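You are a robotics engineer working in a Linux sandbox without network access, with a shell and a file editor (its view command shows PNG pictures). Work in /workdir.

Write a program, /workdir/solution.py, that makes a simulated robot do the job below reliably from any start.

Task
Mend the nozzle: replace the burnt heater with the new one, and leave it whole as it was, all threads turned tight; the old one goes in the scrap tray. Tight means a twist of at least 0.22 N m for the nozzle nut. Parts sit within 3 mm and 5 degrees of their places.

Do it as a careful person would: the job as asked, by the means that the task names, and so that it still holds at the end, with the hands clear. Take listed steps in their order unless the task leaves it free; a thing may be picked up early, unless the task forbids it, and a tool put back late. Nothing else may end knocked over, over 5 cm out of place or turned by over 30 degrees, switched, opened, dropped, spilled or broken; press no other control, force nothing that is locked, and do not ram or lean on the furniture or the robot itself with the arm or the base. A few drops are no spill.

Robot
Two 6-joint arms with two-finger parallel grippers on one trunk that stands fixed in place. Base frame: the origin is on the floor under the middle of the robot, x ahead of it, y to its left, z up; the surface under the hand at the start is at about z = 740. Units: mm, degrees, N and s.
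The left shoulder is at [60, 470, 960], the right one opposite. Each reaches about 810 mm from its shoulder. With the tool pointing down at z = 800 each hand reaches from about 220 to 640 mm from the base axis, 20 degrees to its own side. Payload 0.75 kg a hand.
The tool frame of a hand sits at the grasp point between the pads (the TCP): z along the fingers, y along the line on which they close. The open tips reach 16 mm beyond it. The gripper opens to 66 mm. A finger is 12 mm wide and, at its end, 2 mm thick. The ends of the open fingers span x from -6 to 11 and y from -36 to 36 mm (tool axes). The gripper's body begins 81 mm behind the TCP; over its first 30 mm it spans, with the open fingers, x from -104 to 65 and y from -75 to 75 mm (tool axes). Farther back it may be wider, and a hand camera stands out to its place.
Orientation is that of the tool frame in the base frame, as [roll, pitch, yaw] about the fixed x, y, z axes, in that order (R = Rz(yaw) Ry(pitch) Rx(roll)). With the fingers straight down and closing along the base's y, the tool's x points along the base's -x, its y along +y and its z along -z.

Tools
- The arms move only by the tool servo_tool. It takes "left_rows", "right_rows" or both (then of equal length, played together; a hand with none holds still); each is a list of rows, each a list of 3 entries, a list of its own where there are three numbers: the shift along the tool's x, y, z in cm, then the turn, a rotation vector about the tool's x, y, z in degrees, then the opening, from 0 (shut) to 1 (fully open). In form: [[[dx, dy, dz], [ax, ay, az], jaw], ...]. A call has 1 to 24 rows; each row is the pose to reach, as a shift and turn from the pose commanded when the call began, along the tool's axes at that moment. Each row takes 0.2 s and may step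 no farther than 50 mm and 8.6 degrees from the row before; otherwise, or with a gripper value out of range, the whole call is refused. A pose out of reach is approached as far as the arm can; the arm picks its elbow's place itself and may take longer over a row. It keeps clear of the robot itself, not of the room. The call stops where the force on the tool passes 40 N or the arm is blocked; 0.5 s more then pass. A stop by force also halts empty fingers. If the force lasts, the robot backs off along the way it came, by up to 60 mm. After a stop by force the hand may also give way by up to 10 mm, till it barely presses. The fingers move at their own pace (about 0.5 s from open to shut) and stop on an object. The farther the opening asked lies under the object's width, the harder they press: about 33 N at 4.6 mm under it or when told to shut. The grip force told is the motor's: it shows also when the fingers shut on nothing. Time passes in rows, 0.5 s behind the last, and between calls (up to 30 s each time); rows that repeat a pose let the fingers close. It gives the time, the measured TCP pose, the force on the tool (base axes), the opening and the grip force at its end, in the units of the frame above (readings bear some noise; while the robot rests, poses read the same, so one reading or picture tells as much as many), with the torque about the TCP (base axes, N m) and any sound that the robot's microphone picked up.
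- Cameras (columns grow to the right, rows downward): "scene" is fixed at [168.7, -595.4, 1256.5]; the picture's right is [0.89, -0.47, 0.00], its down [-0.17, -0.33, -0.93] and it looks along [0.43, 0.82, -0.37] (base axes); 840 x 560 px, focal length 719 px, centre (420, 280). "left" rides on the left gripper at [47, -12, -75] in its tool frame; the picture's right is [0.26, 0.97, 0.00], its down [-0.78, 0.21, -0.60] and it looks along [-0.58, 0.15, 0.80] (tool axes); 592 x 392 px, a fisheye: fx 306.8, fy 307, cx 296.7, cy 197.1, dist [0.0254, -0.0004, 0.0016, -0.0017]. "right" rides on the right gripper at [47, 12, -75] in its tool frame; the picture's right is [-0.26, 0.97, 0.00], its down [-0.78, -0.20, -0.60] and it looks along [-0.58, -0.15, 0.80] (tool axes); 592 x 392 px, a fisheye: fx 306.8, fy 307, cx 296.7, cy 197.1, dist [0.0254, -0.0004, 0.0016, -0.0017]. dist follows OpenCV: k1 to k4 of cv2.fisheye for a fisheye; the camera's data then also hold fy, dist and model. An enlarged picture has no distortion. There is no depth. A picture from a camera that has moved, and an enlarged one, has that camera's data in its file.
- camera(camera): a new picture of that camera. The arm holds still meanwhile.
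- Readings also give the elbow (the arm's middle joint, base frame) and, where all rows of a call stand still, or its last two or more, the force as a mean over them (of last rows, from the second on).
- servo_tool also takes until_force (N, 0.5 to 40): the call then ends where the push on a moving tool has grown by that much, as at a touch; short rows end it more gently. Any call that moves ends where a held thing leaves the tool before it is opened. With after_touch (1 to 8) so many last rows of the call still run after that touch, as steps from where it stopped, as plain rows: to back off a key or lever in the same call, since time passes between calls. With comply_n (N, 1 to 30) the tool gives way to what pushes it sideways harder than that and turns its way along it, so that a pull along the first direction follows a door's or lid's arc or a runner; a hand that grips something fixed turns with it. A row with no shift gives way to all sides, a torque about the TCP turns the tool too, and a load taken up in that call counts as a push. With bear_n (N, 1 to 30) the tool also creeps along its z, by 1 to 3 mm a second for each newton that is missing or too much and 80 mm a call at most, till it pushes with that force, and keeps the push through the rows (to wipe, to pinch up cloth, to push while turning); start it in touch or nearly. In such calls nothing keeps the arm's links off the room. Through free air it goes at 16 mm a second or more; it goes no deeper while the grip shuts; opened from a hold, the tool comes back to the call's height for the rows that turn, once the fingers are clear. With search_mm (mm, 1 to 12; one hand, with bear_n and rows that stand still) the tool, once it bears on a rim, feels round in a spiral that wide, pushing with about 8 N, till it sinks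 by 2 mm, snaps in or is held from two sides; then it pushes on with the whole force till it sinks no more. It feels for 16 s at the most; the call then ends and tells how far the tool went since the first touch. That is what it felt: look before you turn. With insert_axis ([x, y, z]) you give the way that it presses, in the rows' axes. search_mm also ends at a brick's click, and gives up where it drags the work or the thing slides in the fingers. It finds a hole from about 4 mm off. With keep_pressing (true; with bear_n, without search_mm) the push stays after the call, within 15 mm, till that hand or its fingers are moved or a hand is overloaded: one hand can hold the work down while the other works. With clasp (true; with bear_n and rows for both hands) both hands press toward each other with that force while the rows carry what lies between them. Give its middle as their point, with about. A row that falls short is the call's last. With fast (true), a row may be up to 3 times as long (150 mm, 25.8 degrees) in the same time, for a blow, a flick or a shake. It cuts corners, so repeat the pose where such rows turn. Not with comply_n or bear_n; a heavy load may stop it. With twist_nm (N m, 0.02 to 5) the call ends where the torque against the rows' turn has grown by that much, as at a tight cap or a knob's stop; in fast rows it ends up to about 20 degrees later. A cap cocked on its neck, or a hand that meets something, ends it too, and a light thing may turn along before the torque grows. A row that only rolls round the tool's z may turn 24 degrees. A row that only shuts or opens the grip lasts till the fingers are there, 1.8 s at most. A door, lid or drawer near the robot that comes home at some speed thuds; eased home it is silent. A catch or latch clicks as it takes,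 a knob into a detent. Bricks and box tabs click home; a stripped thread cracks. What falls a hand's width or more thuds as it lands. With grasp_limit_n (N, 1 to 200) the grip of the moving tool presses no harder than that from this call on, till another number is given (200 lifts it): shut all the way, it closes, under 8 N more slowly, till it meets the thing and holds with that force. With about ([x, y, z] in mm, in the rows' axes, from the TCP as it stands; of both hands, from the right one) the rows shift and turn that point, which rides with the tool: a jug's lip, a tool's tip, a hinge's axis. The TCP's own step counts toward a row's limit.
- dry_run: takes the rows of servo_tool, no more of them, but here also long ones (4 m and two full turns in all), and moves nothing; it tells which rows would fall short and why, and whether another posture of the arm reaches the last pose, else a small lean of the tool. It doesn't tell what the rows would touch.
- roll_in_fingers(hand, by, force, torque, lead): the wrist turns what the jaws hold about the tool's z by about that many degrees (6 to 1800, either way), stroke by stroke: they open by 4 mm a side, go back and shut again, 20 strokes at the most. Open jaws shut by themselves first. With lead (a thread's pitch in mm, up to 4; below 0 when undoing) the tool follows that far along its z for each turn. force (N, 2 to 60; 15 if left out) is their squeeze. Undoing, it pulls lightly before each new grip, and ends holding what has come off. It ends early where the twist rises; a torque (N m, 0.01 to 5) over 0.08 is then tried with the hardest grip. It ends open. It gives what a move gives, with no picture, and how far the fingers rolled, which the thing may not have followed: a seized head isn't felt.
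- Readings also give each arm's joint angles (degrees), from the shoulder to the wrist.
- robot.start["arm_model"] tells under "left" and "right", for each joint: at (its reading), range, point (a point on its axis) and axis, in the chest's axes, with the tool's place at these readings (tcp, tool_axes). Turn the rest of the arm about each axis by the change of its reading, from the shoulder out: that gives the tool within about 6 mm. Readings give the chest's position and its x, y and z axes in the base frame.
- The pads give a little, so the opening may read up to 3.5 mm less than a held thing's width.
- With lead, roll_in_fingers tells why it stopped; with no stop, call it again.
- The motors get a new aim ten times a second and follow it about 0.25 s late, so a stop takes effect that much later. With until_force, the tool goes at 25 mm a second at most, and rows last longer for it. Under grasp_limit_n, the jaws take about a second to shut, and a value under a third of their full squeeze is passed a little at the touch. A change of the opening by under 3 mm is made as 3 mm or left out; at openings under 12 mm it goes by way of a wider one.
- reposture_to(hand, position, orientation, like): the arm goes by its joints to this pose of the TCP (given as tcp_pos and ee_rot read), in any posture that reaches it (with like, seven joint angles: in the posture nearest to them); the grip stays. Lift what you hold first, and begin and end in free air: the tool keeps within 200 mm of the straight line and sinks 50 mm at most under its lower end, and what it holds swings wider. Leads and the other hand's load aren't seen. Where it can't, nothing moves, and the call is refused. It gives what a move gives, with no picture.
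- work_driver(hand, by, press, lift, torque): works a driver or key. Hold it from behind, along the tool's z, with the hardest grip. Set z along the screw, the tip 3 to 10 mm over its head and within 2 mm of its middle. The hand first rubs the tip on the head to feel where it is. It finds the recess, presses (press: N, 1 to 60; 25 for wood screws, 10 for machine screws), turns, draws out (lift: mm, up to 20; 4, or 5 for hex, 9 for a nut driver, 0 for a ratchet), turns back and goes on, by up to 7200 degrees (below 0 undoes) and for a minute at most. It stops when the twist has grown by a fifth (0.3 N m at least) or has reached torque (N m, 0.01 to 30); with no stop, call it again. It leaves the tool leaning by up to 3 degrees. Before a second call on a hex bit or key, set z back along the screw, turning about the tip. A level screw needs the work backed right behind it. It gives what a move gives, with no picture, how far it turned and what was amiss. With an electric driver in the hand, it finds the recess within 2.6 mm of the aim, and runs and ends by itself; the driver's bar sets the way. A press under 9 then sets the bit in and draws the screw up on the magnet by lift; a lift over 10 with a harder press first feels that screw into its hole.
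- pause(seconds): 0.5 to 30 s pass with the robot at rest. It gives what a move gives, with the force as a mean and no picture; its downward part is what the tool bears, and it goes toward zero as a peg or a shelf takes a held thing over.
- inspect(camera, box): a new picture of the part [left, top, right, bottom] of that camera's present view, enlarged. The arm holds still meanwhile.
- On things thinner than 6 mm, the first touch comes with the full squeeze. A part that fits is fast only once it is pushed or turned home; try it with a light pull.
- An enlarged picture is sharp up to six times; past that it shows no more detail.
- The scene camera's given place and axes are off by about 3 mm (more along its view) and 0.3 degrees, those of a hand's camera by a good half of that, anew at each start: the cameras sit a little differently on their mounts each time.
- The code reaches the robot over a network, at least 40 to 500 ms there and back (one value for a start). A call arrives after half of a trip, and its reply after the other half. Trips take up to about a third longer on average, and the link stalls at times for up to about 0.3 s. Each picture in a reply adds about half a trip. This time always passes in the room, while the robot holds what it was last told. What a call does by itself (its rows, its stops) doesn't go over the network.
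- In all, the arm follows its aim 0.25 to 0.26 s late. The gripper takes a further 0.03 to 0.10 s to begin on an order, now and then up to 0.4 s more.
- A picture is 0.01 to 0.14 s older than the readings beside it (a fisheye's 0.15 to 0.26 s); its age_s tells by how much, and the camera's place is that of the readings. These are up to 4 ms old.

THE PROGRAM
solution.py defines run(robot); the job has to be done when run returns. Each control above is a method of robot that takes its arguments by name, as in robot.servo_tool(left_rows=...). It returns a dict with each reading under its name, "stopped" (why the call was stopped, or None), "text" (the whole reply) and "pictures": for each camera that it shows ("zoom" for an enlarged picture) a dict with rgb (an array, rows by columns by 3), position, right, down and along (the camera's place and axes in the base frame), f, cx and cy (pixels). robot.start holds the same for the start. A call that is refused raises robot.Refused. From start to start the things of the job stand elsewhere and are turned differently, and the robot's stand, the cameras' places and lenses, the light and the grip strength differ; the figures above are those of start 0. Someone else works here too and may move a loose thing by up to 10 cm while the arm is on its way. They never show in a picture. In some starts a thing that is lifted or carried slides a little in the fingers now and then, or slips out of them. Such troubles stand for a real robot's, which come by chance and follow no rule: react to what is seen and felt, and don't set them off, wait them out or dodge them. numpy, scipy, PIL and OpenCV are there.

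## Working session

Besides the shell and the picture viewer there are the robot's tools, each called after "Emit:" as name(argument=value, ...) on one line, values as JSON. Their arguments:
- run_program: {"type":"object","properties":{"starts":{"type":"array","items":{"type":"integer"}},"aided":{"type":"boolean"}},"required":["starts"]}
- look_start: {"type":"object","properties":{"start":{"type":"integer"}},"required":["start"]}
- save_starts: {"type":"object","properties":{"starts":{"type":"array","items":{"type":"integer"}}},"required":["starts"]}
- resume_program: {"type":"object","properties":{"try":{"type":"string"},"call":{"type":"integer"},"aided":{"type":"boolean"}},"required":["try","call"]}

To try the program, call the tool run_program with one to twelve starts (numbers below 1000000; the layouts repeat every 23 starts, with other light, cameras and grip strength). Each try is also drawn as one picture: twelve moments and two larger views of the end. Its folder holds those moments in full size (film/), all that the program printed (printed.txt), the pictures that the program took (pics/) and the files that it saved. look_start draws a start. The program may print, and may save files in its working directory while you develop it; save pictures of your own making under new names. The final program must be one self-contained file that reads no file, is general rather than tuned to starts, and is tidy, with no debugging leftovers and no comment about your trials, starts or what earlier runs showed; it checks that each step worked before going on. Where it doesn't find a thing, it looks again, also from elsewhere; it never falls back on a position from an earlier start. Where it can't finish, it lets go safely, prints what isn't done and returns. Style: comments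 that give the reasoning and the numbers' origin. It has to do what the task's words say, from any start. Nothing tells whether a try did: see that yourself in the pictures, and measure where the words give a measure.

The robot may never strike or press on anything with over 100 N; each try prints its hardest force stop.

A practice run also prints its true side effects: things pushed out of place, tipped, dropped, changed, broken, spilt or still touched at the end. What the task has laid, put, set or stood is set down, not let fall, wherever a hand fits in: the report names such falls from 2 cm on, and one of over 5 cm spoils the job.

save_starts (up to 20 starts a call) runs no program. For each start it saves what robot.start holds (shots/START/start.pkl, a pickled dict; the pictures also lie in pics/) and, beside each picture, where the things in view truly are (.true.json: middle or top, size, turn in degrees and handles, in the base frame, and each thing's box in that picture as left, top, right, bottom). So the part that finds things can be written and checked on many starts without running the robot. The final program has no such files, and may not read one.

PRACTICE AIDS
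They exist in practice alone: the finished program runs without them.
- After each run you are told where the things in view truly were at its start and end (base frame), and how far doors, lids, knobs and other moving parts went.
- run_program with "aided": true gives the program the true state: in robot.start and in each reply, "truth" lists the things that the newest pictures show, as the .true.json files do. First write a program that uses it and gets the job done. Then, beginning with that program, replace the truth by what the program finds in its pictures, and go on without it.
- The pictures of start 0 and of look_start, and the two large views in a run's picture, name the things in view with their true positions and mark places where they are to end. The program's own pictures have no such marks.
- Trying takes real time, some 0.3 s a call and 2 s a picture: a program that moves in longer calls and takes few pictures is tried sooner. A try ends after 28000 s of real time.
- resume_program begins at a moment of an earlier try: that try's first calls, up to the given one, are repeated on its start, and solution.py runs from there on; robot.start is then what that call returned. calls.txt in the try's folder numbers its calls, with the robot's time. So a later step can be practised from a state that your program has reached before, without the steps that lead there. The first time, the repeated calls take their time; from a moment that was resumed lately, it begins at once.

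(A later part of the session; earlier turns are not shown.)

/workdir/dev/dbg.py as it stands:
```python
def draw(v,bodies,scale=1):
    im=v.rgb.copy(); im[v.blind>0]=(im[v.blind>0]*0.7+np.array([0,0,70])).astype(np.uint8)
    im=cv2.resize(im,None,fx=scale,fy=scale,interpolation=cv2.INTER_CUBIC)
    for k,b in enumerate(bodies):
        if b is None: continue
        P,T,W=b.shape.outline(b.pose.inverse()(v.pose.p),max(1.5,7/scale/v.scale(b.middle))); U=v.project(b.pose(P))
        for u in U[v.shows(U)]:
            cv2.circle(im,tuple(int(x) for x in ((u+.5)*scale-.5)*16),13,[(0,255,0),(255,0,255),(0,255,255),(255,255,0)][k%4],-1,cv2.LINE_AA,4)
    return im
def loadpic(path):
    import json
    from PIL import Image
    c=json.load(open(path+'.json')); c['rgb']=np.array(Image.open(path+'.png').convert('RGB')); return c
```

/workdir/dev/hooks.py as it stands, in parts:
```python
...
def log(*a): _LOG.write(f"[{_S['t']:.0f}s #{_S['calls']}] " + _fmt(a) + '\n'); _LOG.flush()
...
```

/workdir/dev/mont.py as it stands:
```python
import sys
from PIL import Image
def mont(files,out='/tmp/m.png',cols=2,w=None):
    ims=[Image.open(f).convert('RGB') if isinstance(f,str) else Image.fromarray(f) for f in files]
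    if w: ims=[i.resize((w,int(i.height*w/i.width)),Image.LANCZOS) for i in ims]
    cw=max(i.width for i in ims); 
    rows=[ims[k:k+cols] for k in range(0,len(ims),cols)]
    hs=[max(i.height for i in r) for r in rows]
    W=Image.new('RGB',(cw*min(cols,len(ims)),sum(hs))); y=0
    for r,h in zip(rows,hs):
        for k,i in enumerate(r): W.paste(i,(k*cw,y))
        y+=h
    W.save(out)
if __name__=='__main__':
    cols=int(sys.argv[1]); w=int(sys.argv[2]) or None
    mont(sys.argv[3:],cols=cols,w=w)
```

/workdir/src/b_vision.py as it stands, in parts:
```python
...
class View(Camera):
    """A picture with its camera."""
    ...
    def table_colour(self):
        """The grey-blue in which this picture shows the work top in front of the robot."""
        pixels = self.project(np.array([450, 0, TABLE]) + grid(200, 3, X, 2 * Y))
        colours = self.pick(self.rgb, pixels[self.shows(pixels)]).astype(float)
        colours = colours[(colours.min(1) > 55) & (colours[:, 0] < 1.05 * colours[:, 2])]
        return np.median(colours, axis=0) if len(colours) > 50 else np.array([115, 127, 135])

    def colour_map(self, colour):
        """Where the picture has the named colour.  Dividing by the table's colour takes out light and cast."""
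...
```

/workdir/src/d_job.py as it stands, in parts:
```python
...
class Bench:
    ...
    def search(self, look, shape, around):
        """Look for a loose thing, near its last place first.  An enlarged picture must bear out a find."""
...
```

```bash
cd /workdir && cat > dev/l.sh <<'E'
#!/bin/bash
# brief log
grep -v "  follow\|  corrected" $1/log.txt | grep -v "fit f.*calibrate\|fit f.*measure_load" | cut -c1-${2:-200}
E
chmod +x dev/l.sh; dev/l.sh runs/012_start0
```

```text
[12s #4] fit f001 find_nozzle<survey nozzle 0.70 [484.73 204.75 739.94] axis [ 0.02 -0.01]
[12s #5] fit f002 search<survey scrap tray 0.55 [552.17 -38.7  740.39] axis [-0.02 -0.  ]
[12s #6] fit f003 search<survey new heater 0.64 [609.74 242.9  739.97] axis [-0. -0.]
[12s #7] fit f004 sight<search new heater 0.66 [610.95 245.3  740.22] axis [ 0.22 -0.1 ]
[27s #13] fit f008 height_on_post<nut_height nozzle nut 0.67 [489.21 200.54 859.81] axis [0.39 0.19]
[27s #13] NOTE nut height 119.81
[41s #19] NOTE grip [  0.22  -0.35 142.31] 33.30
[44s #20] NOTE stroke 0 [  0.32   0.05 142.81] 33.30 0.06
[52s #24] NOTE grip [ -0.08  -0.35 144.41] 33.30
[55s #25] NOTE stroke 1 [  0.52   0.25 145.01] 33.30 0.10
[62s #29] NOTE grip [  0.72  -0.35 145.11] 33.30
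[65s #30] NOTE stroke 2 [  0.72  -0.35 145.91] 33.30 0.07
[73s #34] NOTE grip [  0.32  -0.45 146.21] 33.30
[76s #35] NOTE stroke 3 [  0.42  -0.25 146.71] 33.30 0.04
[84s #39] NOTE grip [ -0.48  -0.35 147.81] 33.30
[87s #40] NOTE stroke 4 [  0.42   0.74 148.31] 33.30 0.07
[94s #44] NOTE grip [ -0.08  -0.55 147.51] 33.30
[98s #45] NOTE stroke 5 [  0.62   0.34 147.41] 33.30 0.03
[105s #52] fit f011 height_on_post<nut_height nozzle nut 0.67 [488.93 200.94 865.14] axis [ 0.21 -0.14]
[105s #52] NOTE nut height 125.14
[114s #55] NOTE bring nozzle nut left tilt 15.00 from [489.05 200.65 865.14] to [361.99 280.38 740.  ]
[135s #66]   held [-0.86  0.13 -1.83] axis [-14.9    0.21] was [-1.18  0.19 -0.9 ] [-14.79   0.08] opening 33.30
[140s #68]   held [-0.74  0.08 -2.  ] axis [-14.79   0.4 ] was [-0.86  0.13 -1.83] [-14.9    0.21] opening 33.30
[152s #75] fit f015 sight<confirm nozzle nut 0.67 [366.82 279.75 740.28] axis [-0.13 -0.18]
[160s #79] NOTE bring cover tube left tilt 15.00 from [489.05 200.65 792.  ] to [321.99 360.38 740.  ]
[180s #88]   held [ 1.2  -0.05 -1.7 ] axis [-14.37   0.07] was [ 0.35 -0.37 -0.75] [-15.05   0.24] opening 38.00
[186s #90]   held [ 1.21 -0.01 -1.67] axis [-14.35   0.05] was [ 1.2  -0.05 -1.7 ] [-14.37   0.07] opening 38.00
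[197s #97] fit f019 sight<confirm cover tube 0.56 [325.74 358.66 740.12] axis [-0.27 -0.01]
[198s #98] NOTE bring burnt heater left tilt 35.00 from [489.05 200.65 792.  ] to [556.31 -10.81 744.39]
[214s #105]   held [ 1.2   0.07 -1.09] axis [-35.55   0.4 ] was [-0.04 -0.76 -0.55] [-34.81   0.37] opening 29.00
[220s #107]   held [ 1.28  0.07 -1.14] axis [-35.5    0.41] was [ 1.2   0.07 -1.09] [-35.55   0.4 ] opening 29.00
[231s #114] fit f023 sight<confirm burnt heater 0.63 [557.58 -10.57 744.75] axis [ 0.45 -0.33]
[232s #115] NOTE bring new heater left tilt 15.00 from [615.27 241.2  740.22] to [489.05 200.65 792.  ]
[237s #117] fit f024 sight<confirm new heater 0.59 [617.85 241.33 741.2 ] axis [-0.23 -0.79]
[239s #119] fit f025 sight<confirm new heater 0.62 [617.95 241.   741.19] axis [-0.2  -0.74]
[247s #124]   held [-0.39  0.16 -1.8 ] axis [-14.84   0.53] was [-0.79 -0.76 -1.62] [-14.6    0.26] opening 29.70
[252s #126]   held [-0.48  0.15 -1.64] axis [-14.95   0.58] was [-0.39  0.16 -1.8 ] [-14.84   0.53] opening 29.70
[260s #131]   held [-0.53  0.16 -1.59] axis [-14.96   0.59] was [-0.48  0.15 -1.64] [-14.95   0.58] opening 29.70
[271s #137] NOTE peck new heater 131.50 (-0.2, 0) -11.61 [ -1.02   1.05 119.89]
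[271s #138]   held [-0.51  0.15 -1.6 ] axis [-14.97   0.61] was [-0.53  0.16 -1.59] [-14.96   0.59] opening 29.70
[285s #145] NOTE peck new heater 117.00 (-0.2, 0) -10.75 [ -0.65   0.49 106.25]
[290s #147] NOTE seat 0.15
[295s #153] fit f034 height_on_post<thread_on new heater 0.52 [489.04 200.91 792.51] axis [-0.22  0.09]
[295s #153] NOTE sits 52.51
[298s #154] NOTE bring cover tube left tilt 15.00 from [325.74 358.66 740.12] to [489.05 200.65 792.  ]
[302s #156] fit f035 sight<confirm cover tube 0.54 [325.62 358.82 739.27] axis [-0.02 -0.13]
[305s #158] fit f036 sight<confirm cover tube 0.59 [325.87 359.35 739.64] axis [-0.19 -0.29]
[313s #163]   held [ 0.91 -0.03 -0.09] axis [-14.53  -0.15] was [ 0.72 -0.39  0.25] [-14.97  -0.17] opening 38.00
[318s #165]   held [ 0.98 -0.08 -0.11] axis [-14.61  -0.13] was [ 0.91 -0.03 -0.09] [-14.53  -0.15] opening 38.00
[326s #170]   held [ 0.96 -0.07 -0.1 ] axis [-14.59  -0.08] was [ 0.98 -0.08 -0.11] [-14.61  -0.13] opening 38.00
[336s #176] NOTE peck cover tube 114.00 (-0.2, 0) -12.23 [ -0.13   1.29 101.78]
[339s #178]   held [ 0.91 -0.08 -0.07] axis [-14.52  -0.15] was [ 0.96 -0.07 -0.1 ] [-14.59  -0.08] opening 38.00
[357s #189] NOTE peck cover tube 67.50 (-0.2, 0) -5.28 [-1.07 -0.82 62.22]
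[359s #190] NOTE seat 5.72
[364s #196] fit f048 height_on_post<thread_on cover tube 0.57 [488.79 200.47 792.88] axis [-0.27 -0.02]
[364s #196] NOTE sits 52.88
[369s #197] NOTE bring nozzle nut left tilt 15.00 from [366.82 279.75 740.28] to [489.05 200.65 865.  ]
[373s #199] fit f049 sight<confirm nozzle nut 0.65 [367.18 279.32 739.28] axis [-0.29  0.09]
[375s #201] fit f050 sight<confirm nozzle nut 0.69 [367.12 279.85 739.82] axis [-0.21  0.02]
[386s #208]   held [-0.38  0.05  0.07] axis [-15.05   0.11] was [-0.04 -0.26  1.11] [-15.3    0.32] opening 32.30
[391s #210]   held [ 0.98 -0.04  3.61] axis [-15.19  -0.16] was [-0.38  0.05  0.07] [-15.05   0.11] opening 32.30
[396s #214]   held [ 1.18 -0.12  3.28] axis [-15.16  -0.24] was [ 0.98 -0.04  3.61] [-15.19  -0.16] opening 32.30
[404s #218] NOTE peck nozzle nut 140.00 (-0.2, 0) -10.87 [ -0.51   1.27 129.13]
[406s #220]   held [ 0.93 -0.04  3.7 ] axis [-15.29  -0.11] was [ 1.18 -0.12  3.28] [-15.16  -0.24] opening 32.30
[410s #222] NOTE peck nozzle nut 131.50 (-0.2, 0) -6.18 [ -0.5    0.67 125.32]
[411s #223] NOTE seat 0.22
[417s #229] fit f059 height_on_post<thread_on nozzle nut 0.66 [488.89 200.52 865.4 ] axis [0.2  0.05]
[417s #229] NOTE sits 125.40
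[422s #232] fit f061 height_on_post<nut_height nozzle nut 0.68 [489.65 200.1  866.92] axis [ 0.17 -0.08]
[422s #232] NOTE nut height 126.92
[438s #239] NOTE grip [  0.4   -0.07 149.59] 32.30
[447s #241] NOTE stroke 0 [  0.3   -0.47 148.29] 32.30 -0.05 124.41 None
[458s #247] NOTE grip [  0.11   0.43 148.79] 32.30
[466s #249] NOTE stroke 1 [ -0.2   -0.57 147.29] 32.30 -0.05 124.57 None
[474s #253] NOTE grip [ -0.29   0.93 146.29] 32.70
[482s #255] NOTE stroke 2 [ -0.2   -0.67 144.99] 32.30 -0.05 124.37 None
[489s #259] NOTE grip [  0.01   0.93 145.59] 32.70
[497s #261] NOTE stroke 3 [  0.2   -0.37 144.19] 32.30 -0.04 124.42 None
[506s #266] NOTE grip [  0.11   0.63 143.19] 32.70
[514s #268] NOTE stroke 4 [  0.1   -0.67 141.79] 32.30 -0.05 124.39 None
[525s #274] NOTE grip [ -0.19   1.13 142.99] 32.70
[529s #275] STOPPED stopped in row 14 (left hand): the torque grew by the amount asked; the commanded pose is now the measured one ['left_ft_force: [2.4, -2.2, 0.6]', 'left_opening: 32.3', 'left_gripp
[529s #275] NOTE stroke 5 [  1.11   0.13 142.59] 32.30 0.21 -57.73 stopped in row 14 (left hand): the torque grew by the amount asked; the commanded pose is now the measured one
[530s #276] NOTE tighten -0.08 -57.83 -56.23 [  1.11   0.13 142.59] 32.30
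[530s #277] NOTE tighten -0.24 -56.92 -54.73 [  1.11   0.13 142.59] 32.30
[531s #278] NOTE tighten -0.28 -55.56 -53.23 [  1.11   0.13 142.59] 32.30
[532s #279] NOTE tighten -0.26 -54.24 -51.73 [  1.21   0.13 142.59] 32.30
[533s #280] NOTE tighten -0.33 -52.83 -50.23 [  1.21   0.13 142.59] 32.30
[533s #281] NOTE tighten -0.39 -51.27 -48.73 [  1.21   0.03 142.59] 32.30
[540s #288] fit f064 height_on_post<nut_height nozzle nut 0.67 [489.73 200.3  859.49] axis [0.65 0.17]
[540s #288] NOTE nut height 119.49
[549s #290] END
```

```bash
cd /workdir && grep -n -B14 -A6 "STOPPED" runs/012_start5/log.txt | cut -c1-260 | head -60; echo ------; grep -n -B14 -A6 "left the tool" runs/012_start10/log.txt | cut -c1-260 | head -50
```

```text
75-[173s #82]   follow press<<genexpr> 5 at [359.81 196.15 758.39] miss [-3.84  0.42 -6.53] way [ 1  1 -1 -1 -1  0] lag [ 0.12  1.33 -0.25  0.46 -0.29 -0.65]
76-[177s #85]   follow let_go<stand 7 at [346.21 208.75 833.69] miss [-0.62 -0.43 -2.85] way [ 0 -1  1  1  1 -1] lag [-0.05 -1.12  0.44  0.32 -0.   -0.27]
77-[178s #87] fit f015 sight<confirm nozzle nut 0.65 [358.48 196.13 740.37] axis [-0.07 -0.05]
78-[185s #89]   follow stand_off<spots 19 at [ 329.42  238.04 1040.09] miss [ 0.56  0.94 -0.09] way [ 1  1 -1 -1  1  1] lag [ 0.14  0.66 -0.6   0.15  0.18  0.18]
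79-[185s #90] NOTE bring cover tube left tilt 15.00 from [489.97 101.81 792.  ] to [376.04 299.37 740.  ]
80-[189s #91]   follow take<bring 16 at [474.23 115.44 914.89] miss [ 1.42 -0.12  1.56] way [-1  1  1 -1 -1  1] lag [-0.09  0.64 -0.12 -0.24  0.1   0.24]
81-[189s #92] fit f016 sight<calibrate nozzle 0.67 [490.   102.15 740.39] axis [ 0.1  -0.04]
82-[189s #92]   corrected by [-0.11 -0.36 -0.42] [ 0.04 -0.1  -0.08] error [ 0.12 -0.9  -1.03] [ 2.21 -1.33 -1.52]
83-[194s #93]   follow settle<take 15 at [489.41 102.64 842.27] miss [ 0.97 -0.27  1.73] way [ 1  1 -1 -1 -1  1] lag [ 0.07  0.36 -0.51  0.07 -0.28 -0.  ]
84-[196s #94]   follow settle<take 5 at [489.21 101.74 844.07] miss [0.86 0.46 1.09] way [-1  1  1  1 -1  0] lag [-0.09  0.26  0.7   0.18 -0.75 -0.14]
85-[200s #96]   follow lift<take 4 at [488.91 102.34 861.07] miss [ 0.48  0.67 -2.9 ] way [ 0 -1 -1  1  1  0] lag [-0.1  -1.95 -0.47  0.2  -0.15  0.17]
86-[203s #97]   follow lift<take 12 at [490.01 104.94 957.07] miss [ 1.33 -2.02  2.1 ] way [ 1 -1 -1  1  1 -1] lag [-0.01 -2.17 -0.95 -0.03  0.27  0.14]
87-[203s #98] fit f017 measure_load<measure_load cover tube 0.76 [489.86 104.71 889.  ] axis [0.01 0.01]
88-[203s #98]   held [ 4.41 -0.82 15.85] axis [-14.59   0.26] was [-0.5   0.55  0.2 ] [-14.56   0.06] opening 37.00
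89:[210s #100] STOPPED stopped in row 1 (left hand): the held thing left the tool; the commanded pose is now the measured one ['left_ft_force: [1.3, 0.1, 2.0]', 'left_mean force: [0.9, 0.08, 2.19]', 'left_opening: 0.0', 'left_gripper_force: 25.6', 'right_ft_fo
90-[210s #100] NOTE TROUBLE the left arm was stopped: stopped in row 1 (left hand): the held thing left the tool; the commanded pose is now the measured one
91-[215s #104]   follow let_go<recover 7 at [359.18 308.45 932.87] miss [ 0.25 -0.03 -2.08] way [ 0 -1 -1  1  1 -1] lag [-0.08 -0.95 -0.54  0.34  0.18 -0.51]
92-[220s #106]   follow stand_off<outlooks 13 at [ 322.58  327.65 1039.07] miss [ 0.1  -0.34  0.93] way [ 1  1 -1 -1  1  1] lag [ 0.11  0.61 -0.68 -0.15  0.41  0.09]
93-[220s #107] fit f018 search<locate cover tube 0.33 [332.87 353.69 740.  ] axis [ 0.   -0.01]
94-[220s #108] fit f019 sight<search cover tube 0.26 [341.15 360.54 718.69] axis [ 1.11 -1.8 ]
95-[220s #108] fit f020 search<locate cover tube 0.46 [354.14 464.75 739.99] axis [ 0. -0.]
------
512-[945s #495]   follow settle<thread_on 5 at [537.67 150.66 908.19] miss [0.64 0.12 4.43] way [ 0  1  1  1 -1  0] lag [-0.12 -0.03  0.58  0.13 -0.47 -0.17]
513-[946s #496]   follow press<thread_on 4 at [537.47 150.86 893.19] miss [0.46 0.09 2.85] way [ 0  1  1  1 -1 -1] lag [-0.09 -0.12  1.    0.05 -0.93 -0.23]
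514-[946s #496] NOTE peck cover tube 114.00 (-0.2, 0) -11.85 [ -1.03   0.71 102.15]
515-[949s #497]   follow thread_on<bring 6 at [538.17 151.06 858.99] miss [ 0.19 -0.46  4.55] way [ 1  1  1  1 -1 -1] lag [ 0.05 -0.41  1.32  0.31 -1.12 -0.38]
516-[949s #498] fit f150 measure_load<measure_load cover tube 0.68 [537.45 151.13 807.75] axis [ 0.76 -0.42]
517-[949s #498]   held [-0.17  0.29 -0.89] axis [-14.61   0.3 ] was [-0.11  0.28 -0.96] [-14.68   0.37] opening 36.70
518-[949s #499] fit f151 sight<calibrate None
519-[949s #500] fit f152 sight<calibrate None
520-[949s #501] fit f153 sight<calibrate nozzle 0.41 [539.31 141.44 736.2 ] axis [-1.28 -0.49]
521-[949s #502] fit f154 sight<calibrate nozzle 0.55 [540.06 150.76 738.7 ] axis [-0.36  1.22]
522-[949s #503] fit f155 sight<calibrate None
523-[949s #503] NOTE TROUBLE the hand's camera does not show the nozzle as it should be
524-[959s #505]   follow recover<bring 16 at [539.57 150.16 962.29] miss [-2.11  0.28 -2.2 ] way [ 0 -1 -1 -1  1  1] lag [-0.09 -2.97  1.09  0.2  -0.84 -0.46]
525-[963s #506]   follow stand_off<spots 15 at [ 363.97  267.56 1041.29] miss [-0.38 -0.4  -1.29] way [-1 -1  1 -1  1 -1] lag [-0.27 -1.55  0.52  0.04  0.18 -0.18]
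526:[968s #508] STOPPED stopped in row 20 (left hand): the held thing left the tool; the commanded pose is now the measured one ['left_ft_force: [0.9, -0.1, 1.8]', 'left_opening: 0.0', 'left_gripper_force: 22.8', 'right_ft_force: [0.1, -0.8, -0.6]', 'right_ope
527:[968s #508] NOTE TROUBLE the left arm was stopped: stopped in row 20 (left hand): the held thing left the tool; the commanded pose is now the measured one
528-[973s #512]   follow let_go<recover 7 at [300.53 206.26 918.29] miss [-1.04  0.44 -2.5 ] way [-1 -1 -1 -1  1  1] lag [-0.12 -1.06 -0.43  0.05  0.36  0.07]
529-[979s #514]   follow stand_off<outlooks 14 at [ 272.83  237.95 1040.79] miss [-0.6   0.15 -0.79] way [ 1  1 -1 -1  1  1] lag [ 0.13  0.74 -0.47 -0.05  0.43  0.11]
530-[979s #515] fit f156 search<locate cover tube 0.37 [289.56 183.23 740.01] axis [ 0. -0.]
531-[979s #516] fit f157 sight<search cover tube 0.30 [287.97 185.67 747.17] axis [-1.36 -0.19]
532-[979s #516] fit f158 search<locate cover tube 0.38 [516.8  204.78 739.99] axis [0. 0.]
533-[979s #517] fit f159 sight<search cover tube 0.26 [524.35 207.79 735.03] axis [-0.62  3.13]
```

```bash
cd /workdir && cat > dev/slides.py <<'E'
import sys,re,numpy as np
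for d in sys.argv[1:]:
    out=[];n=0;last=''
    for l in open(d+'/log.txt'):
        if 'NOTE bring' in l: last=' '.join(l.split()[4:6]); n+=1; first=True
        m=re.search(r'held \[(.*?)\] axis \[(.*?)\] was \[(.*?)\] \[(.*?)\]',l)
        if m:
            a,b,c,e=[np.array(x.split(),float) for x in m.groups()]
            if np.abs(a-c).max()>2.2 or np.abs(b-e).max()>2: out.append(f"{l.split()[0]} {last}{'*' if first else ''} {np.round(a-c,1)} {np.round(b-e,1)}")
            first=False
        if 'STOPPED' in l and 'left the tool' in l: out.append(f'{l.split()[0]} {last} DROP')
    print(d,n,'carries'); [print('   ',o) for o in out]
E
python3 dev/slides.py runs/012*; python3 dev/mont.py 4 400 runs/012_start10/f1{50,51,54,56,57}.jpg runs/012_start5/f0{17,18,19}.jpg; grep "fit f" runs/012_start0/log.txt | grep calibrate | awk '{print $4,$7}' | tr '\n' ' '
```

```text
runs/012_start0 6 carries
    [391s nozzle nut [ 1.4 -0.1  3.5] [-0.1 -0.3]
runs/012_start10 12 carries
    [168s nozzle nut [0.2 0.  2.1] [-2.3  0.1]
    [765s cover tube [-1.3 -0.1 -0.3] [-5.8 -0.5]
    [787s cover tube [ 0.5 -0.1 -0.2] [ 2.8 -0.5]
    [968s cover tube DROP
runs/012_start2 15 carries
    [305s new heater* [-4.7 -1.   5. ] [2.2 0. ]
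    [512s cover tube* [-0.5  3.5  0.4] [ 0.3 -1.4]
    [598s cover tube* [-0.6  3.3 -0.2] [ 0.4 -1.2]
    [695s cover tube* [-0.2  4.   0.2] [ 0.3 -1.3]
    [792s cover tube* [-0.7  2.7 -0. ] [ 0.3 -0.6]
    [972s cover tube* [ 1.   3.8 -0.8] [0. 0.]
    [1142s cover tube* [-0.3  2.8  0.4] [ 0.3 -1. ]
runs/012_start5 3 carries
    [203s cover tube* [ 4.9 -1.4 15.6] [-0.   0.2]
    [210s cover tube DROP
f005 0.74 f006 0.74 f007 0.75 f009 0.71 f010 0.69 f012 0.68 f016 0.72 f020 0.68 f028 0.72 f030 0.74 f032 0.73 f033 0.71 f039 0.67 f041  f042 0.77 f044  f045  f046 0.51 f047 0.66 f053 0.72 f055 0.72 f057 0.71 f058 0.67 f060 0.73 f062 0.69 f063 0.69 
```

View /tmp/m.png

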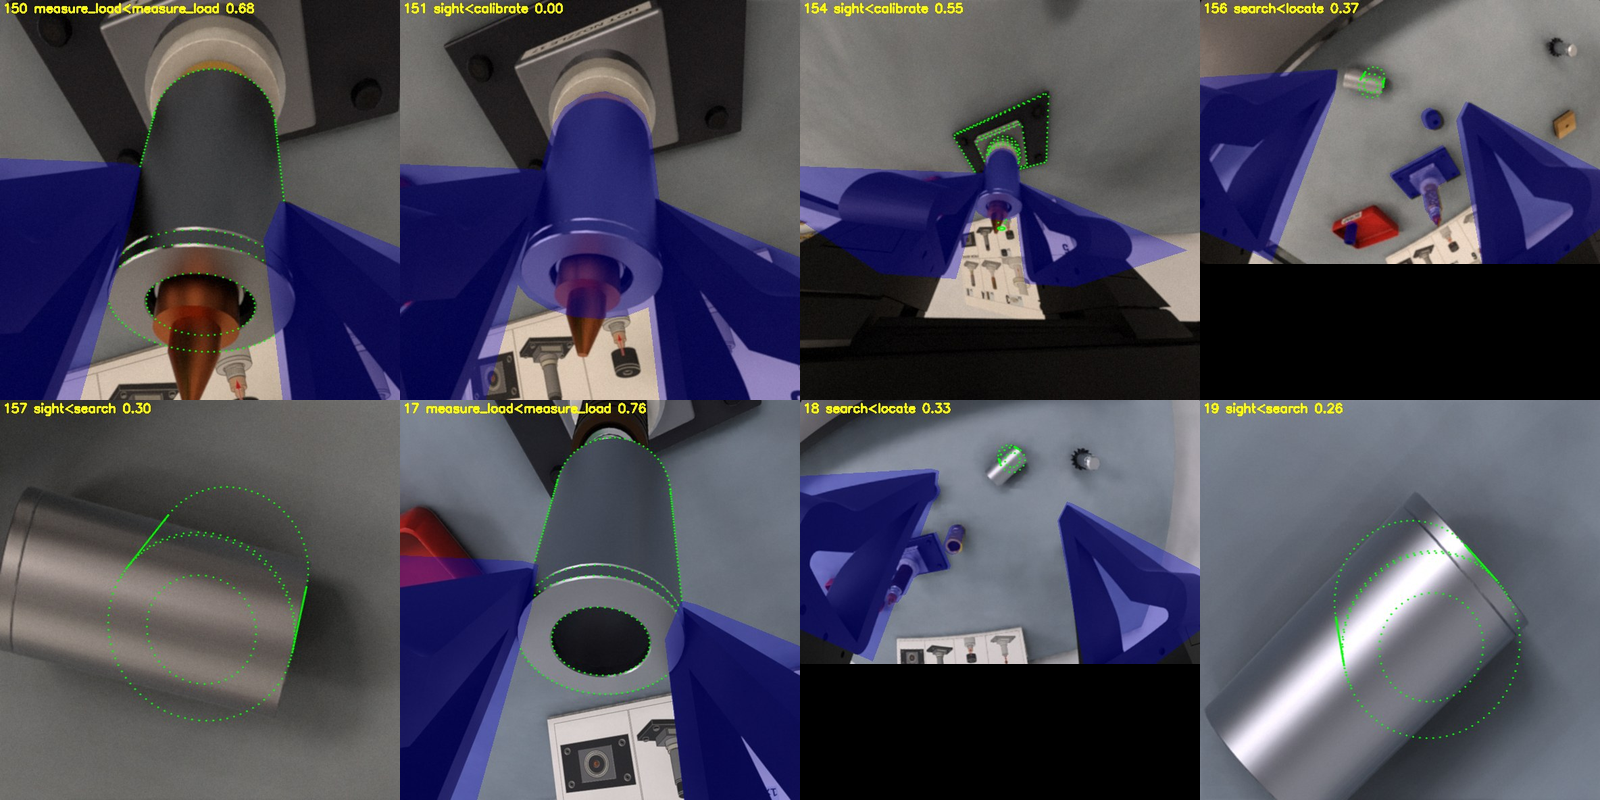

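```bash
cd /workdir && ls runs/012_start10/pics | sed -n '1,6p'; ls runs/012_start10/pics | wc -l; grep -n "^49[89]\|^ *49[89]" runs/012_start10/calls.txt | cut -c1-200; cat > /tmp/c.py <<'E'
for f in ('src/a_geometry.py','src/b_vision.py','dev/dbg.py'): exec(open(f).read())
import sys,glob; sys.path.insert(0,'dev'); from mont import mont
ims=[]
for p in sys.argv[1:]:
    v=View(loadpic(p[:-4])); print(p, v.table_colour())
    ims+= [v.rgb]+[np.dstack([v.colour_map(a)*255 for a in k]).astype(np.uint8) for k in (('red','brass','dark'),('steel','table','table'))]
mont(ims,cols=6,w=260)
E
ls runs/012_start10/pics | tail -150 | head -40 | tr '\n' ' '
```

```text
000_left.json
000_left.png
000_right.json
000_right.png
000_scene.json
000_scene.png
422
498:498 949.0 s inspect
499:499 949.8 s inspect
481_zoom.json 481_zoom.png 483_zoom.json 483_zoom.png 493_zoom.json 493_zoom.png 495_zoom.json 495_zoom.png 496_zoom.json 496_zoom.png 499_zoom.json 499_zoom.png 500_zoom.json 500_zoom.png 501_zoom.json 501_zoom.png 507_zoom.json 507_zoom.png 508_zoom.json 508_zoom.png 509_zoom.json 509_zoom.png 510_zoom.json 510_zoom.png 511_zoom.json 511_zoom.png 512_zoom.json 512_zoom.png 516_left.json 516_left.png 518_zoom.json 518_zoom.png 525_zoom.json 525_zoom.png 527_zoom.json 527_zoom.png 529_zoom.json 529_zoom.png 536_zoom.json 536_zoom.png 
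```

```bash
cd /workdir && python3 /tmp/c.py runs/012_start10/pics/{507,508,509,512}_zoom.png runs/012_start10/pics/516_left.png runs/012_start10/pics/525_zoom.png runs/012_start5/pics/$(ls runs/012_start5/pics | grep zoom.png | sed -n 17p) runs/012_start5/pics/$(ls runs/012_start5/pics | grep zoom.png | sed -n 16p)
```

```text
runs/012_start10/pics/507_zoom.png [64. 65. 66.]
runs/012_start10/pics/508_zoom.png [91. 91. 88.]
runs/012_start10/pics/509_zoom.png [93. 93. 91.]
runs/012_start10/pics/512_zoom.png [91. 91. 88.]
runs/012_start10/pics/516_left.png [140. 139. 136.]
runs/012_start10/pics/525_zoom.png [116. 115. 112.]
runs/012_start5/pics/141_zoom.png [ 94. 107. 115.]
runs/012_start5/pics/137_zoom.png [115 127 135]
```

View /tmp/m.png

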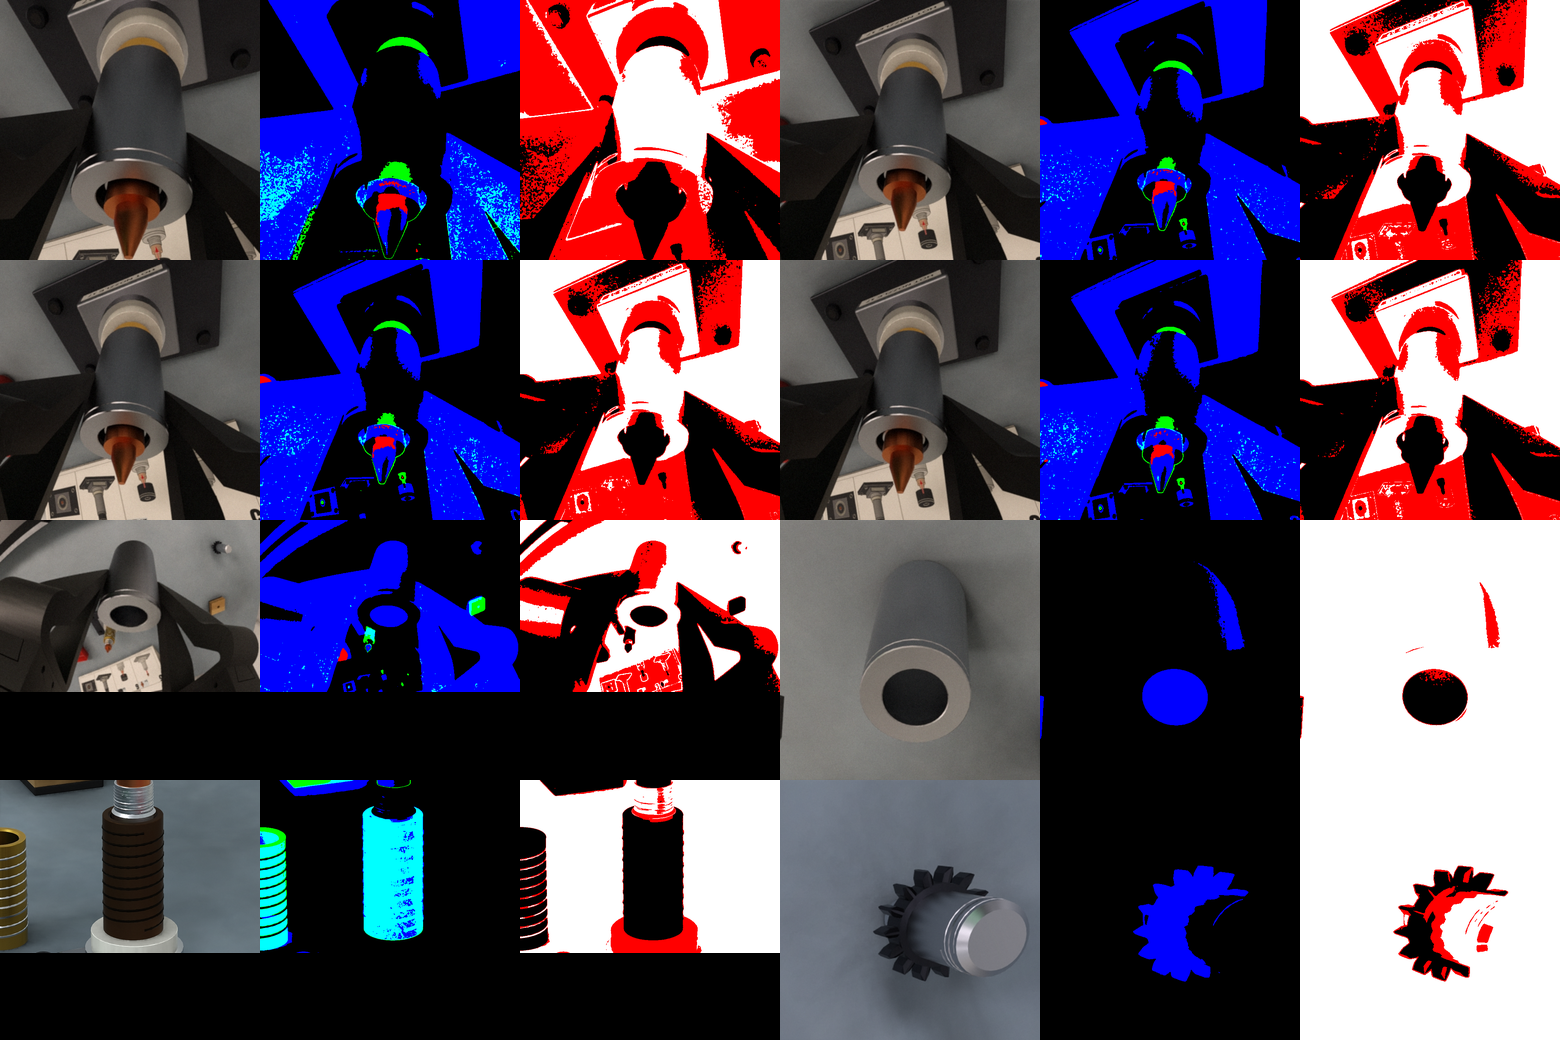

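```bash
cd /workdir && dev/l.sh runs/012_start2 170 | sed -n 1,95p | grep -v "stroke\|grip \["; grep corrected runs/012_start2/log.txt | head -24 | cut -c1-170
```

```text
[12s #4] fit f001 find_nozzle<survey nozzle 0.76 [493.95 -98.44 741.31] axis [-0.02 -0.02]
[12s #5] fit f002 search<survey scrap tray 0.56 [ 568.49 -341.06  739.51] axis [ 0.01 -0.28]
[12s #6] fit f003 search<survey new heater 0.69 [557.95  41.27 740.  ] axis [ 0. -0.]
[12s #7] fit f004 sight<search new heater 0.69 [556.2   44.26 742.92] axis [-0.16 -0.02]
[30s #13] fit f008 height_on_post<nut_height nozzle nut 0.70 [ 491.02 -103.25  859.17] axis [0.29 0.02]
[30s #13] NOTE nut height 119.17
[139s #61] fit f011 height_on_post<nut_height nozzle nut 0.74 [ 491.56 -102.9   865.16] axis [0.44 0.07]
[139s #61] NOTE nut height 125.16
[149s #64] NOTE bring nozzle nut right tilt 15.00 from [ 490.9  -103.18  865.16] to [ 376.67 -200.4   740.  ]
[165s #71]   held [ 0.59  0.27 -0.92] axis [-14.64   0.39] was [-0.01  0.24  0.23] [-14.91   0.36] opening 32.40
[172s #73]   held [ 0.61  0.26 -0.96] axis [-14.62   0.42] was [ 0.59  0.27 -0.92] [-14.64   0.39] opening 32.40
[184s #80] fit f015 sight<confirm nozzle nut 0.73 [ 377.55 -197.25  740.5 ] axis [-0.25  0.33]
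[191s #83] NOTE bring cover tube right tilt 15.00 from [ 490.9  -103.18  792.  ] to [ 316.67 -260.4   740.  ]
[208s #90]   held [ 0.86  0.32 -1.8 ] axis [-14.11   0.02] was [-0.2  -0.15 -1.52] [-14.9   0.3] opening 37.20
[215s #93]   held [ 0.89  0.32 -1.81] axis [-14.09   0.02] was [ 0.86  0.32 -1.8 ] [-14.11   0.02] opening 37.20
[227s #100] fit f019 sight<confirm cover tube 0.63 [ 316.46 -255.81  740.92] axis [-0.51  0.22]
[229s #101] NOTE bring burnt heater right tilt 15.00 from [ 490.9  -103.18  792.  ] to [ 565.44 -345.83  743.51]
[249s #110]   held [ 0.68  0.21 -0.33] axis [-14.64  -0.06] was [ 0.06  0.52 -0.58] [-15.03  -0.16] opening 29.20
[256s #113]   held [ 0.81  0.29 -0.49] axis [-14.49  -0.13] was [ 0.68  0.21 -0.33] [-14.64  -0.06] opening 29.20
[268s #120] fit f023 sight<confirm burnt heater 0.68 [ 566.63 -340.75  744.49] axis [-0.27  0.22]
[277s #124] NOTE bring new heater left tilt 25.00 from [553.15  39.52 742.92] to [360.9   0.  740. ]
[294s #130] fit f026 sight<confirm new heater 0.67 [555.61  38.48 741.24] axis [-0.03  0.01]
[296s #132] fit f027 sight<confirm new heater 0.69 [555.8   38.85 740.85] axis [ 0.02 -0.  ]
[305s #137]   held [-4.49 -0.94  6.41] axis [-22.8   -0.37] was [0.22 0.07 1.42] [-25.01  -0.41] opening 29.20
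[310s #139]   held [-4.47 -0.96  6.38] axis [-22.85  -0.12] was [-4.49 -0.94  6.41] [-22.8   -0.37] opening 29.20
[322s #146] fit f030 sight<confirm new heater 0.69 [354.38   3.74 741.19] axis [-0.24 -0.04]
[324s #147] NOTE bring new heater right tilt 15.00 from [354.38   3.74 741.19] to [ 490.9  -103.18  792.  ]
[335s #150] fit f031 sight<confirm new heater 0.64 [354.88   0.14 739.39] axis [-0.48  0.17]
[338s #152] fit f032 sight<confirm new heater 0.66 [355.01   0.09 739.32] axis [-0.44  0.15]
[346s #157]   held [-0.33  0.28  0.09] axis [-14.95  -0.12] was [-0.43  0.72  0.25] [-14.93  -0.1 ] opening 29.20
[352s #159]   held [-0.28  0.29  0.06] axis [-14.93  -0.11] was [-0.33  0.28  0.09] [-14.95  -0.12] opening 29.20
[363s #165]   held [-0.29  0.3   0.09] axis [-14.97  -0.11] was [-0.28  0.29  0.06] [-14.93  -0.11] opening 29.20
[372s #169] NOTE peck new heater 131.50 (-0.2, 0) -10.48 [ -1.15  -0.97 121.02]
[372s #170]   held [-0.15  0.29  0.09] axis [-14.04  -0.24] was [-0.29  0.3   0.09] [-14.97  -0.11] opening 28.80
[388s #177] NOTE peck new heater 117.00 (-0.2, 0) -11.00 [ -0.44  -0.64 106.  ]
[392s #179] NOTE seat 0.20
[398s #185] fit f041 height_on_post<thread_on new heater 0.60 [ 492.28 -100.93  791.92] axis [-1.37 -1.66]
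[398s #185] NOTE sits 51.92
[402s #186] NOTE bring cover tube right tilt 15.00 from [ 316.46 -255.81  740.92] to [ 490.9  -103.18  792.  ]
[407s #188] fit f042 sight<confirm cover tube 0.61 [ 316.32 -256.38  739.81] axis [-0.36  0.46]
[410s #190] fit f043 sight<confirm cover tube 0.65 [ 316.99 -256.93  740.04] axis [-0.55  0.54]
[422s #197]   held [0.5  0.44 0.21] axis [-14.91   0.68] was [ 0.38 -0.78  0.72] [-15.03   0.2 ] opening 36.80
[430s #200]   held [0.51 0.43 0.26] axis [-14.96   0.67] was [0.5  0.44 0.21] [-14.91   0.68] opening 36.80
[436s #204]   held [0.51 0.44 0.26] axis [-14.97   0.63] was [0.51 0.43 0.26] [-14.96   0.67] opening 36.80
[453s #212] NOTE peck cover tube 114.00 (-0.2, 0) -12.78 [ -0.63  -1.43 101.23]
[455s #214]   held [0.5  0.43 0.22] axis [-14.92   0.65] was [0.51 0.44 0.26] [-14.97   0.63] opening 36.80
[455s #219] NOTE TROUBLE the hand's camera does not show the nozzle as it should be
[476s #225]   held [0.52 0.44 0.21] axis [-14.91   0.64] was [0.5  0.43 0.22] [-14.92   0.65] opening 36.80
[489s #232] fit f057 sight<confirm cover tube 0.62 [ 399.86 -353.72  741.3 ] axis [-0.11  0.09]
[489s #232] NOTE bring cover tube right tilt 15.00 from [ 399.86 -353.72  741.3 ] to [ 490.9  -103.18  792.  ]
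[491s #234] fit f058 sight<confirm cover tube 0.60 [ 399.48 -354.58  740.83] axis [-0.07  0.2 ]
[494s #236] fit f059 sight<confirm cover tube 0.66 [ 399.61 -355.5   741.05] axis [-0.22  0.33]
[512s #247]   held [-0.76  0.66 -1.63] axis [-14.95   1.52] was [-0.22 -2.82 -1.98] [-15.24   2.87] opening 36.80
[518s #249]   held [-0.74  0.65 -1.58] axis [-15.    1.5] was [-0.76  0.66 -1.63] [-14.95   1.52] opening 36.80
[526s #253]   held [-0.71  0.66 -1.61] axis [-15.     1.43] was [-0.74  0.65 -1.58] [-15.    1.5] opening 36.80
[542s #262] NOTE peck cover tube 114.00 (-0.2, 0) -13.47 [ -1.01  -1.41 100.53]
[544s #264]   held [-0.79  0.64 -1.53] axis [-14.92   1.43] was [-0.71  0.66 -1.61] [-15.     1.43] opening 36.80
[544s #269] NOTE TROUBLE the hand's camera does not show the nozzle as it should be
[565s #275]   held [-0.69  0.64 -1.6 ] axis [-14.74   1.36] was [-0.79  0.64 -1.53] [-14.92   1.43] opening 36.80
[577s #282] fit f074 sight<confirm cover tube 0.63 [ 398.   -358.08  740.96] axis [-0.03  0.13]
[577s #282] NOTE bring cover tube right tilt 15.00 from [ 398.   -358.08  740.96] to [ 490.9  -103.18  792.  ]
[579s #284] fit f075 sight<confirm cover tube 0.60 [ 397.28 -358.58  740.44] axis [0.1  0.29]
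[581s #286] fit f076 sight<confirm cover tube 0.66 [ 397.88 -359.17  740.19] axis [-0.11  0.33]
[598s #297]   held [-1.35  0.7  -2.12] axis [-14.83   1.57] was [-0.74 -2.56 -1.9 ] [-15.22   2.74] opening 36.80
[606s #300]   held [-1.32  0.69 -2.07] axis [-14.89   1.54] was [-1.35  0.7  -2.12] [-14.83   1.57] opening 36.80
[619s #307]   held [-1.32  0.72 -2.07] axis [-14.89   1.48] was [-1.32  0.69 -2.07] [-14.89   1.54] opening 36.80
[638s #316] NOTE peck cover tube 114.00 (-0.2, 0) -12.61 [ -2.05  -0.46 101.39]
[640s #318]   held [-1.32  0.7  -2.09] axis [-14.82   1.46] was [-1.32  0.72 -2.07] [-14.89   1.48] opening 36.80
[640s #323] NOTE TROUBLE the hand's camera does not show the nozzle as it should be
[661s #329]   held [-1.31  0.69 -2.11] axis [-14.81   1.44] was [-1.32  0.7  -2.09] [-14.82   1.46] opening 36.80
[673s #336] fit f090 sight<confirm cover tube 0.64 [ 399.16 -350.9   741.14] axis [-0.13  0.09]
[673s #336] NOTE bring cover tube right tilt 15.00 from [ 399.16 -350.9   741.14] to [ 490.9  -103.18  792.  ]
[675s #338] fit f091 sight<confirm cover tube 0.61 [ 398.48 -351.81  740.94] axis [-0.09  0.21]
[678s #340] fit f092 sight<confirm cover tube 0.66 [ 398.8  -352.54  740.74] axis [-0.21  0.32]
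[695s #351]   held [-0.71  0.66 -1.2 ] axis [-14.76   1.55] was [-0.55 -3.3  -1.35] [-15.03   2.87] opening 36.80
[702s #353]   held [-0.71  0.66 -1.13] axis [-14.82   1.52] was [-0.71  0.66 -1.2 ] [-14.76   1.55] opening 36.80
[715s #360]   held [-0.73  0.65 -1.12] axis [-14.82   1.47] was [-0.71  0.66 -1.13] [-14.82   1.52] opening 36.80
[735s #370] NOTE peck cover tube 114.00 (-0.2, 0) -11.95 [ -0.76  -0.26 102.05]
[737s #372]   held [-0.83  0.63 -1.02] axis [-14.88   1.46] was [-0.73  0.65 -1.12] [-14.82   1.47] opening 36.80
[737s #377] NOTE TROUBLE the hand's camera does not show the nozzle as it should be
[758s #383]   held [-0.69  0.63 -1.17] axis [-14.74   1.4 ] was [-0.83  0.63 -1.02] [-14.88   1.46] opening 36.80
[770s #390] fit f106 sight<confirm cover tube 0.62 [ 398.06 -352.75  741.26] axis [-0.1   0.08]
[770s #390] NOTE bring cover tube right tilt 15.00 from [ 398.06 -352.75  741.26] to [ 490.9  -103.18  792.  ]
[22s #10]   corrected by [5.4  1.61 1.77] [-2.03 -1.07  1.74] error [5.4  1.61 1.77] [-2.03 -1.07  1.74]
[22s #10]   corrected by [-5.41 -1.59  0.  ] [0. 0. 0.] error [0.   0.   1.77] [-2.03 -1.07  1.74]
[30s #12]   corrected by [-0.39 -0.5  -0.78] [ 0.1  0.2 -0.7] error [-0.39 -0.5   0.99] [-1.93 -0.86  1.04]
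[39s #16]   corrected by [0.07 0.43 0.3 ] [-0.06 -0.04  0.18] error [-0.32 -0.06  1.29] [-2.   -0.9   1.22]
[139s #60]   corrected by [ 0.5  -0.42 -0.08] [ 0.11  0.12 -0.13] error [ 0.17 -0.48  1.21] [-1.89 -0.78  1.09]
[153s #66]   corrected by [-0.77  0.71  0.46] [-0.29 -0.38  0.17] error [-0.6   0.23  1.67] [-2.18 -1.16  1.26]
[195s #85]   corrected by [ 0.07  0.31 -0.6 ] [ 0.04 -0.    0.29] error [-0.53  0.54  1.08] [-2.14 -1.17  1.55]
[234s #103]   corrected by [ 0.46 -0.   -0.02] [0.02 0.07 0.06] error [-0.08  0.54  1.06] [-2.11 -1.1   1.61]
[286s #128]   corrected by [ 5.5  -1.5   2.13] [ 2.94 -0.1  -2.18] error [ 5.5  -1.5   2.13] [ 2.94 -0.1  -2.18]
[352s #160]   corrected by [-0.11 -0.5   0.78] [ 0.05  0.15 -0.19] error [-0.18  0.04  1.83] [-2.06 -0.95  1.42]
[363s #166]   corrected by [-0.1   0.52 -0.2 ] [ 0.04 -0.02  0.22] error [-0.29  0.56  1.63] [-2.03 -0.98  1.64]
[372s #171]   corrected by [ 0.15 -0.09  0.01] [0.03 0.01 0.08] error [-0.14  0.46  1.64] [-1.99 -0.96  1.71]
[398s #184]   corrected by [ 0.04  0.   -0.62] [-0.14 -0.12 -0.16] error [-0.11  0.46  1.02] [-2.14 -1.07  1.55]
[430s #201]   corrected by [-0.28 -0.59  0.28] [ 0.08  0.14 -0.22] error [-0.39 -0.13  1.3 ] [-2.06 -0.93  1.34]
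[436s #206]   corrected by [-0.19  0.69  0.2 ] [ 0.07 -0.14  0.38] error [-0.58  0.56  1.5 ] [-1.99 -1.07  1.72]
[518s #250]   corrected by [ 0.35 -0.72 -0.07] [-0.09  0.16 -0.38] error [-0.23 -0.16  1.43] [-2.09 -0.91  1.34]
[526s #256]   corrected by [-0.19  0.46 -0.26] [ 0.11 -0.07  0.35] error [-0.41  0.3   1.17] [-1.98 -0.98  1.69]
[606s #301]   corrected by [ 0.18 -0.56  0.22] [-0.11  0.08 -0.37] error [-0.23 -0.26  1.39] [-2.08 -0.9   1.32]
[619s #309]   corrected by [-0.44  0.67  0.05] [ 0.1  -0.16  0.38] error [-0.67  0.41  1.44] [-1.99 -1.06  1.7 ]
[702s #354]   corrected by [ 0.42 -0.55 -0.46] [-0.1   0.15 -0.39] error [-0.25 -0.14  0.98] [-2.09 -0.9   1.31]
[715s #362]   corrected by [-0.07  0.44  0.49] [ 0.1  -0.1   0.42] error [-0.32  0.3   1.47] [-1.98 -1.01  1.73]
[799s #408]   corrected by [-0.24 -0.71 -0.37] [-0.12  0.1  -0.44] error [-0.56 -0.41  1.1 ] [-2.1  -0.9   1.29]
[812s #415]   corrected by [0.07 0.71 0.12] [ 0.1  -0.17  0.4 ] error [-0.48  0.3   1.23] [-2.01 -1.08  1.69]
[888s #456]   corrected by [ 0.17 -0.59  0.08] [-0.07  0.16 -0.37] error [-0.32 -0.29  1.31] [-2.08 -0.91  1.33]
```

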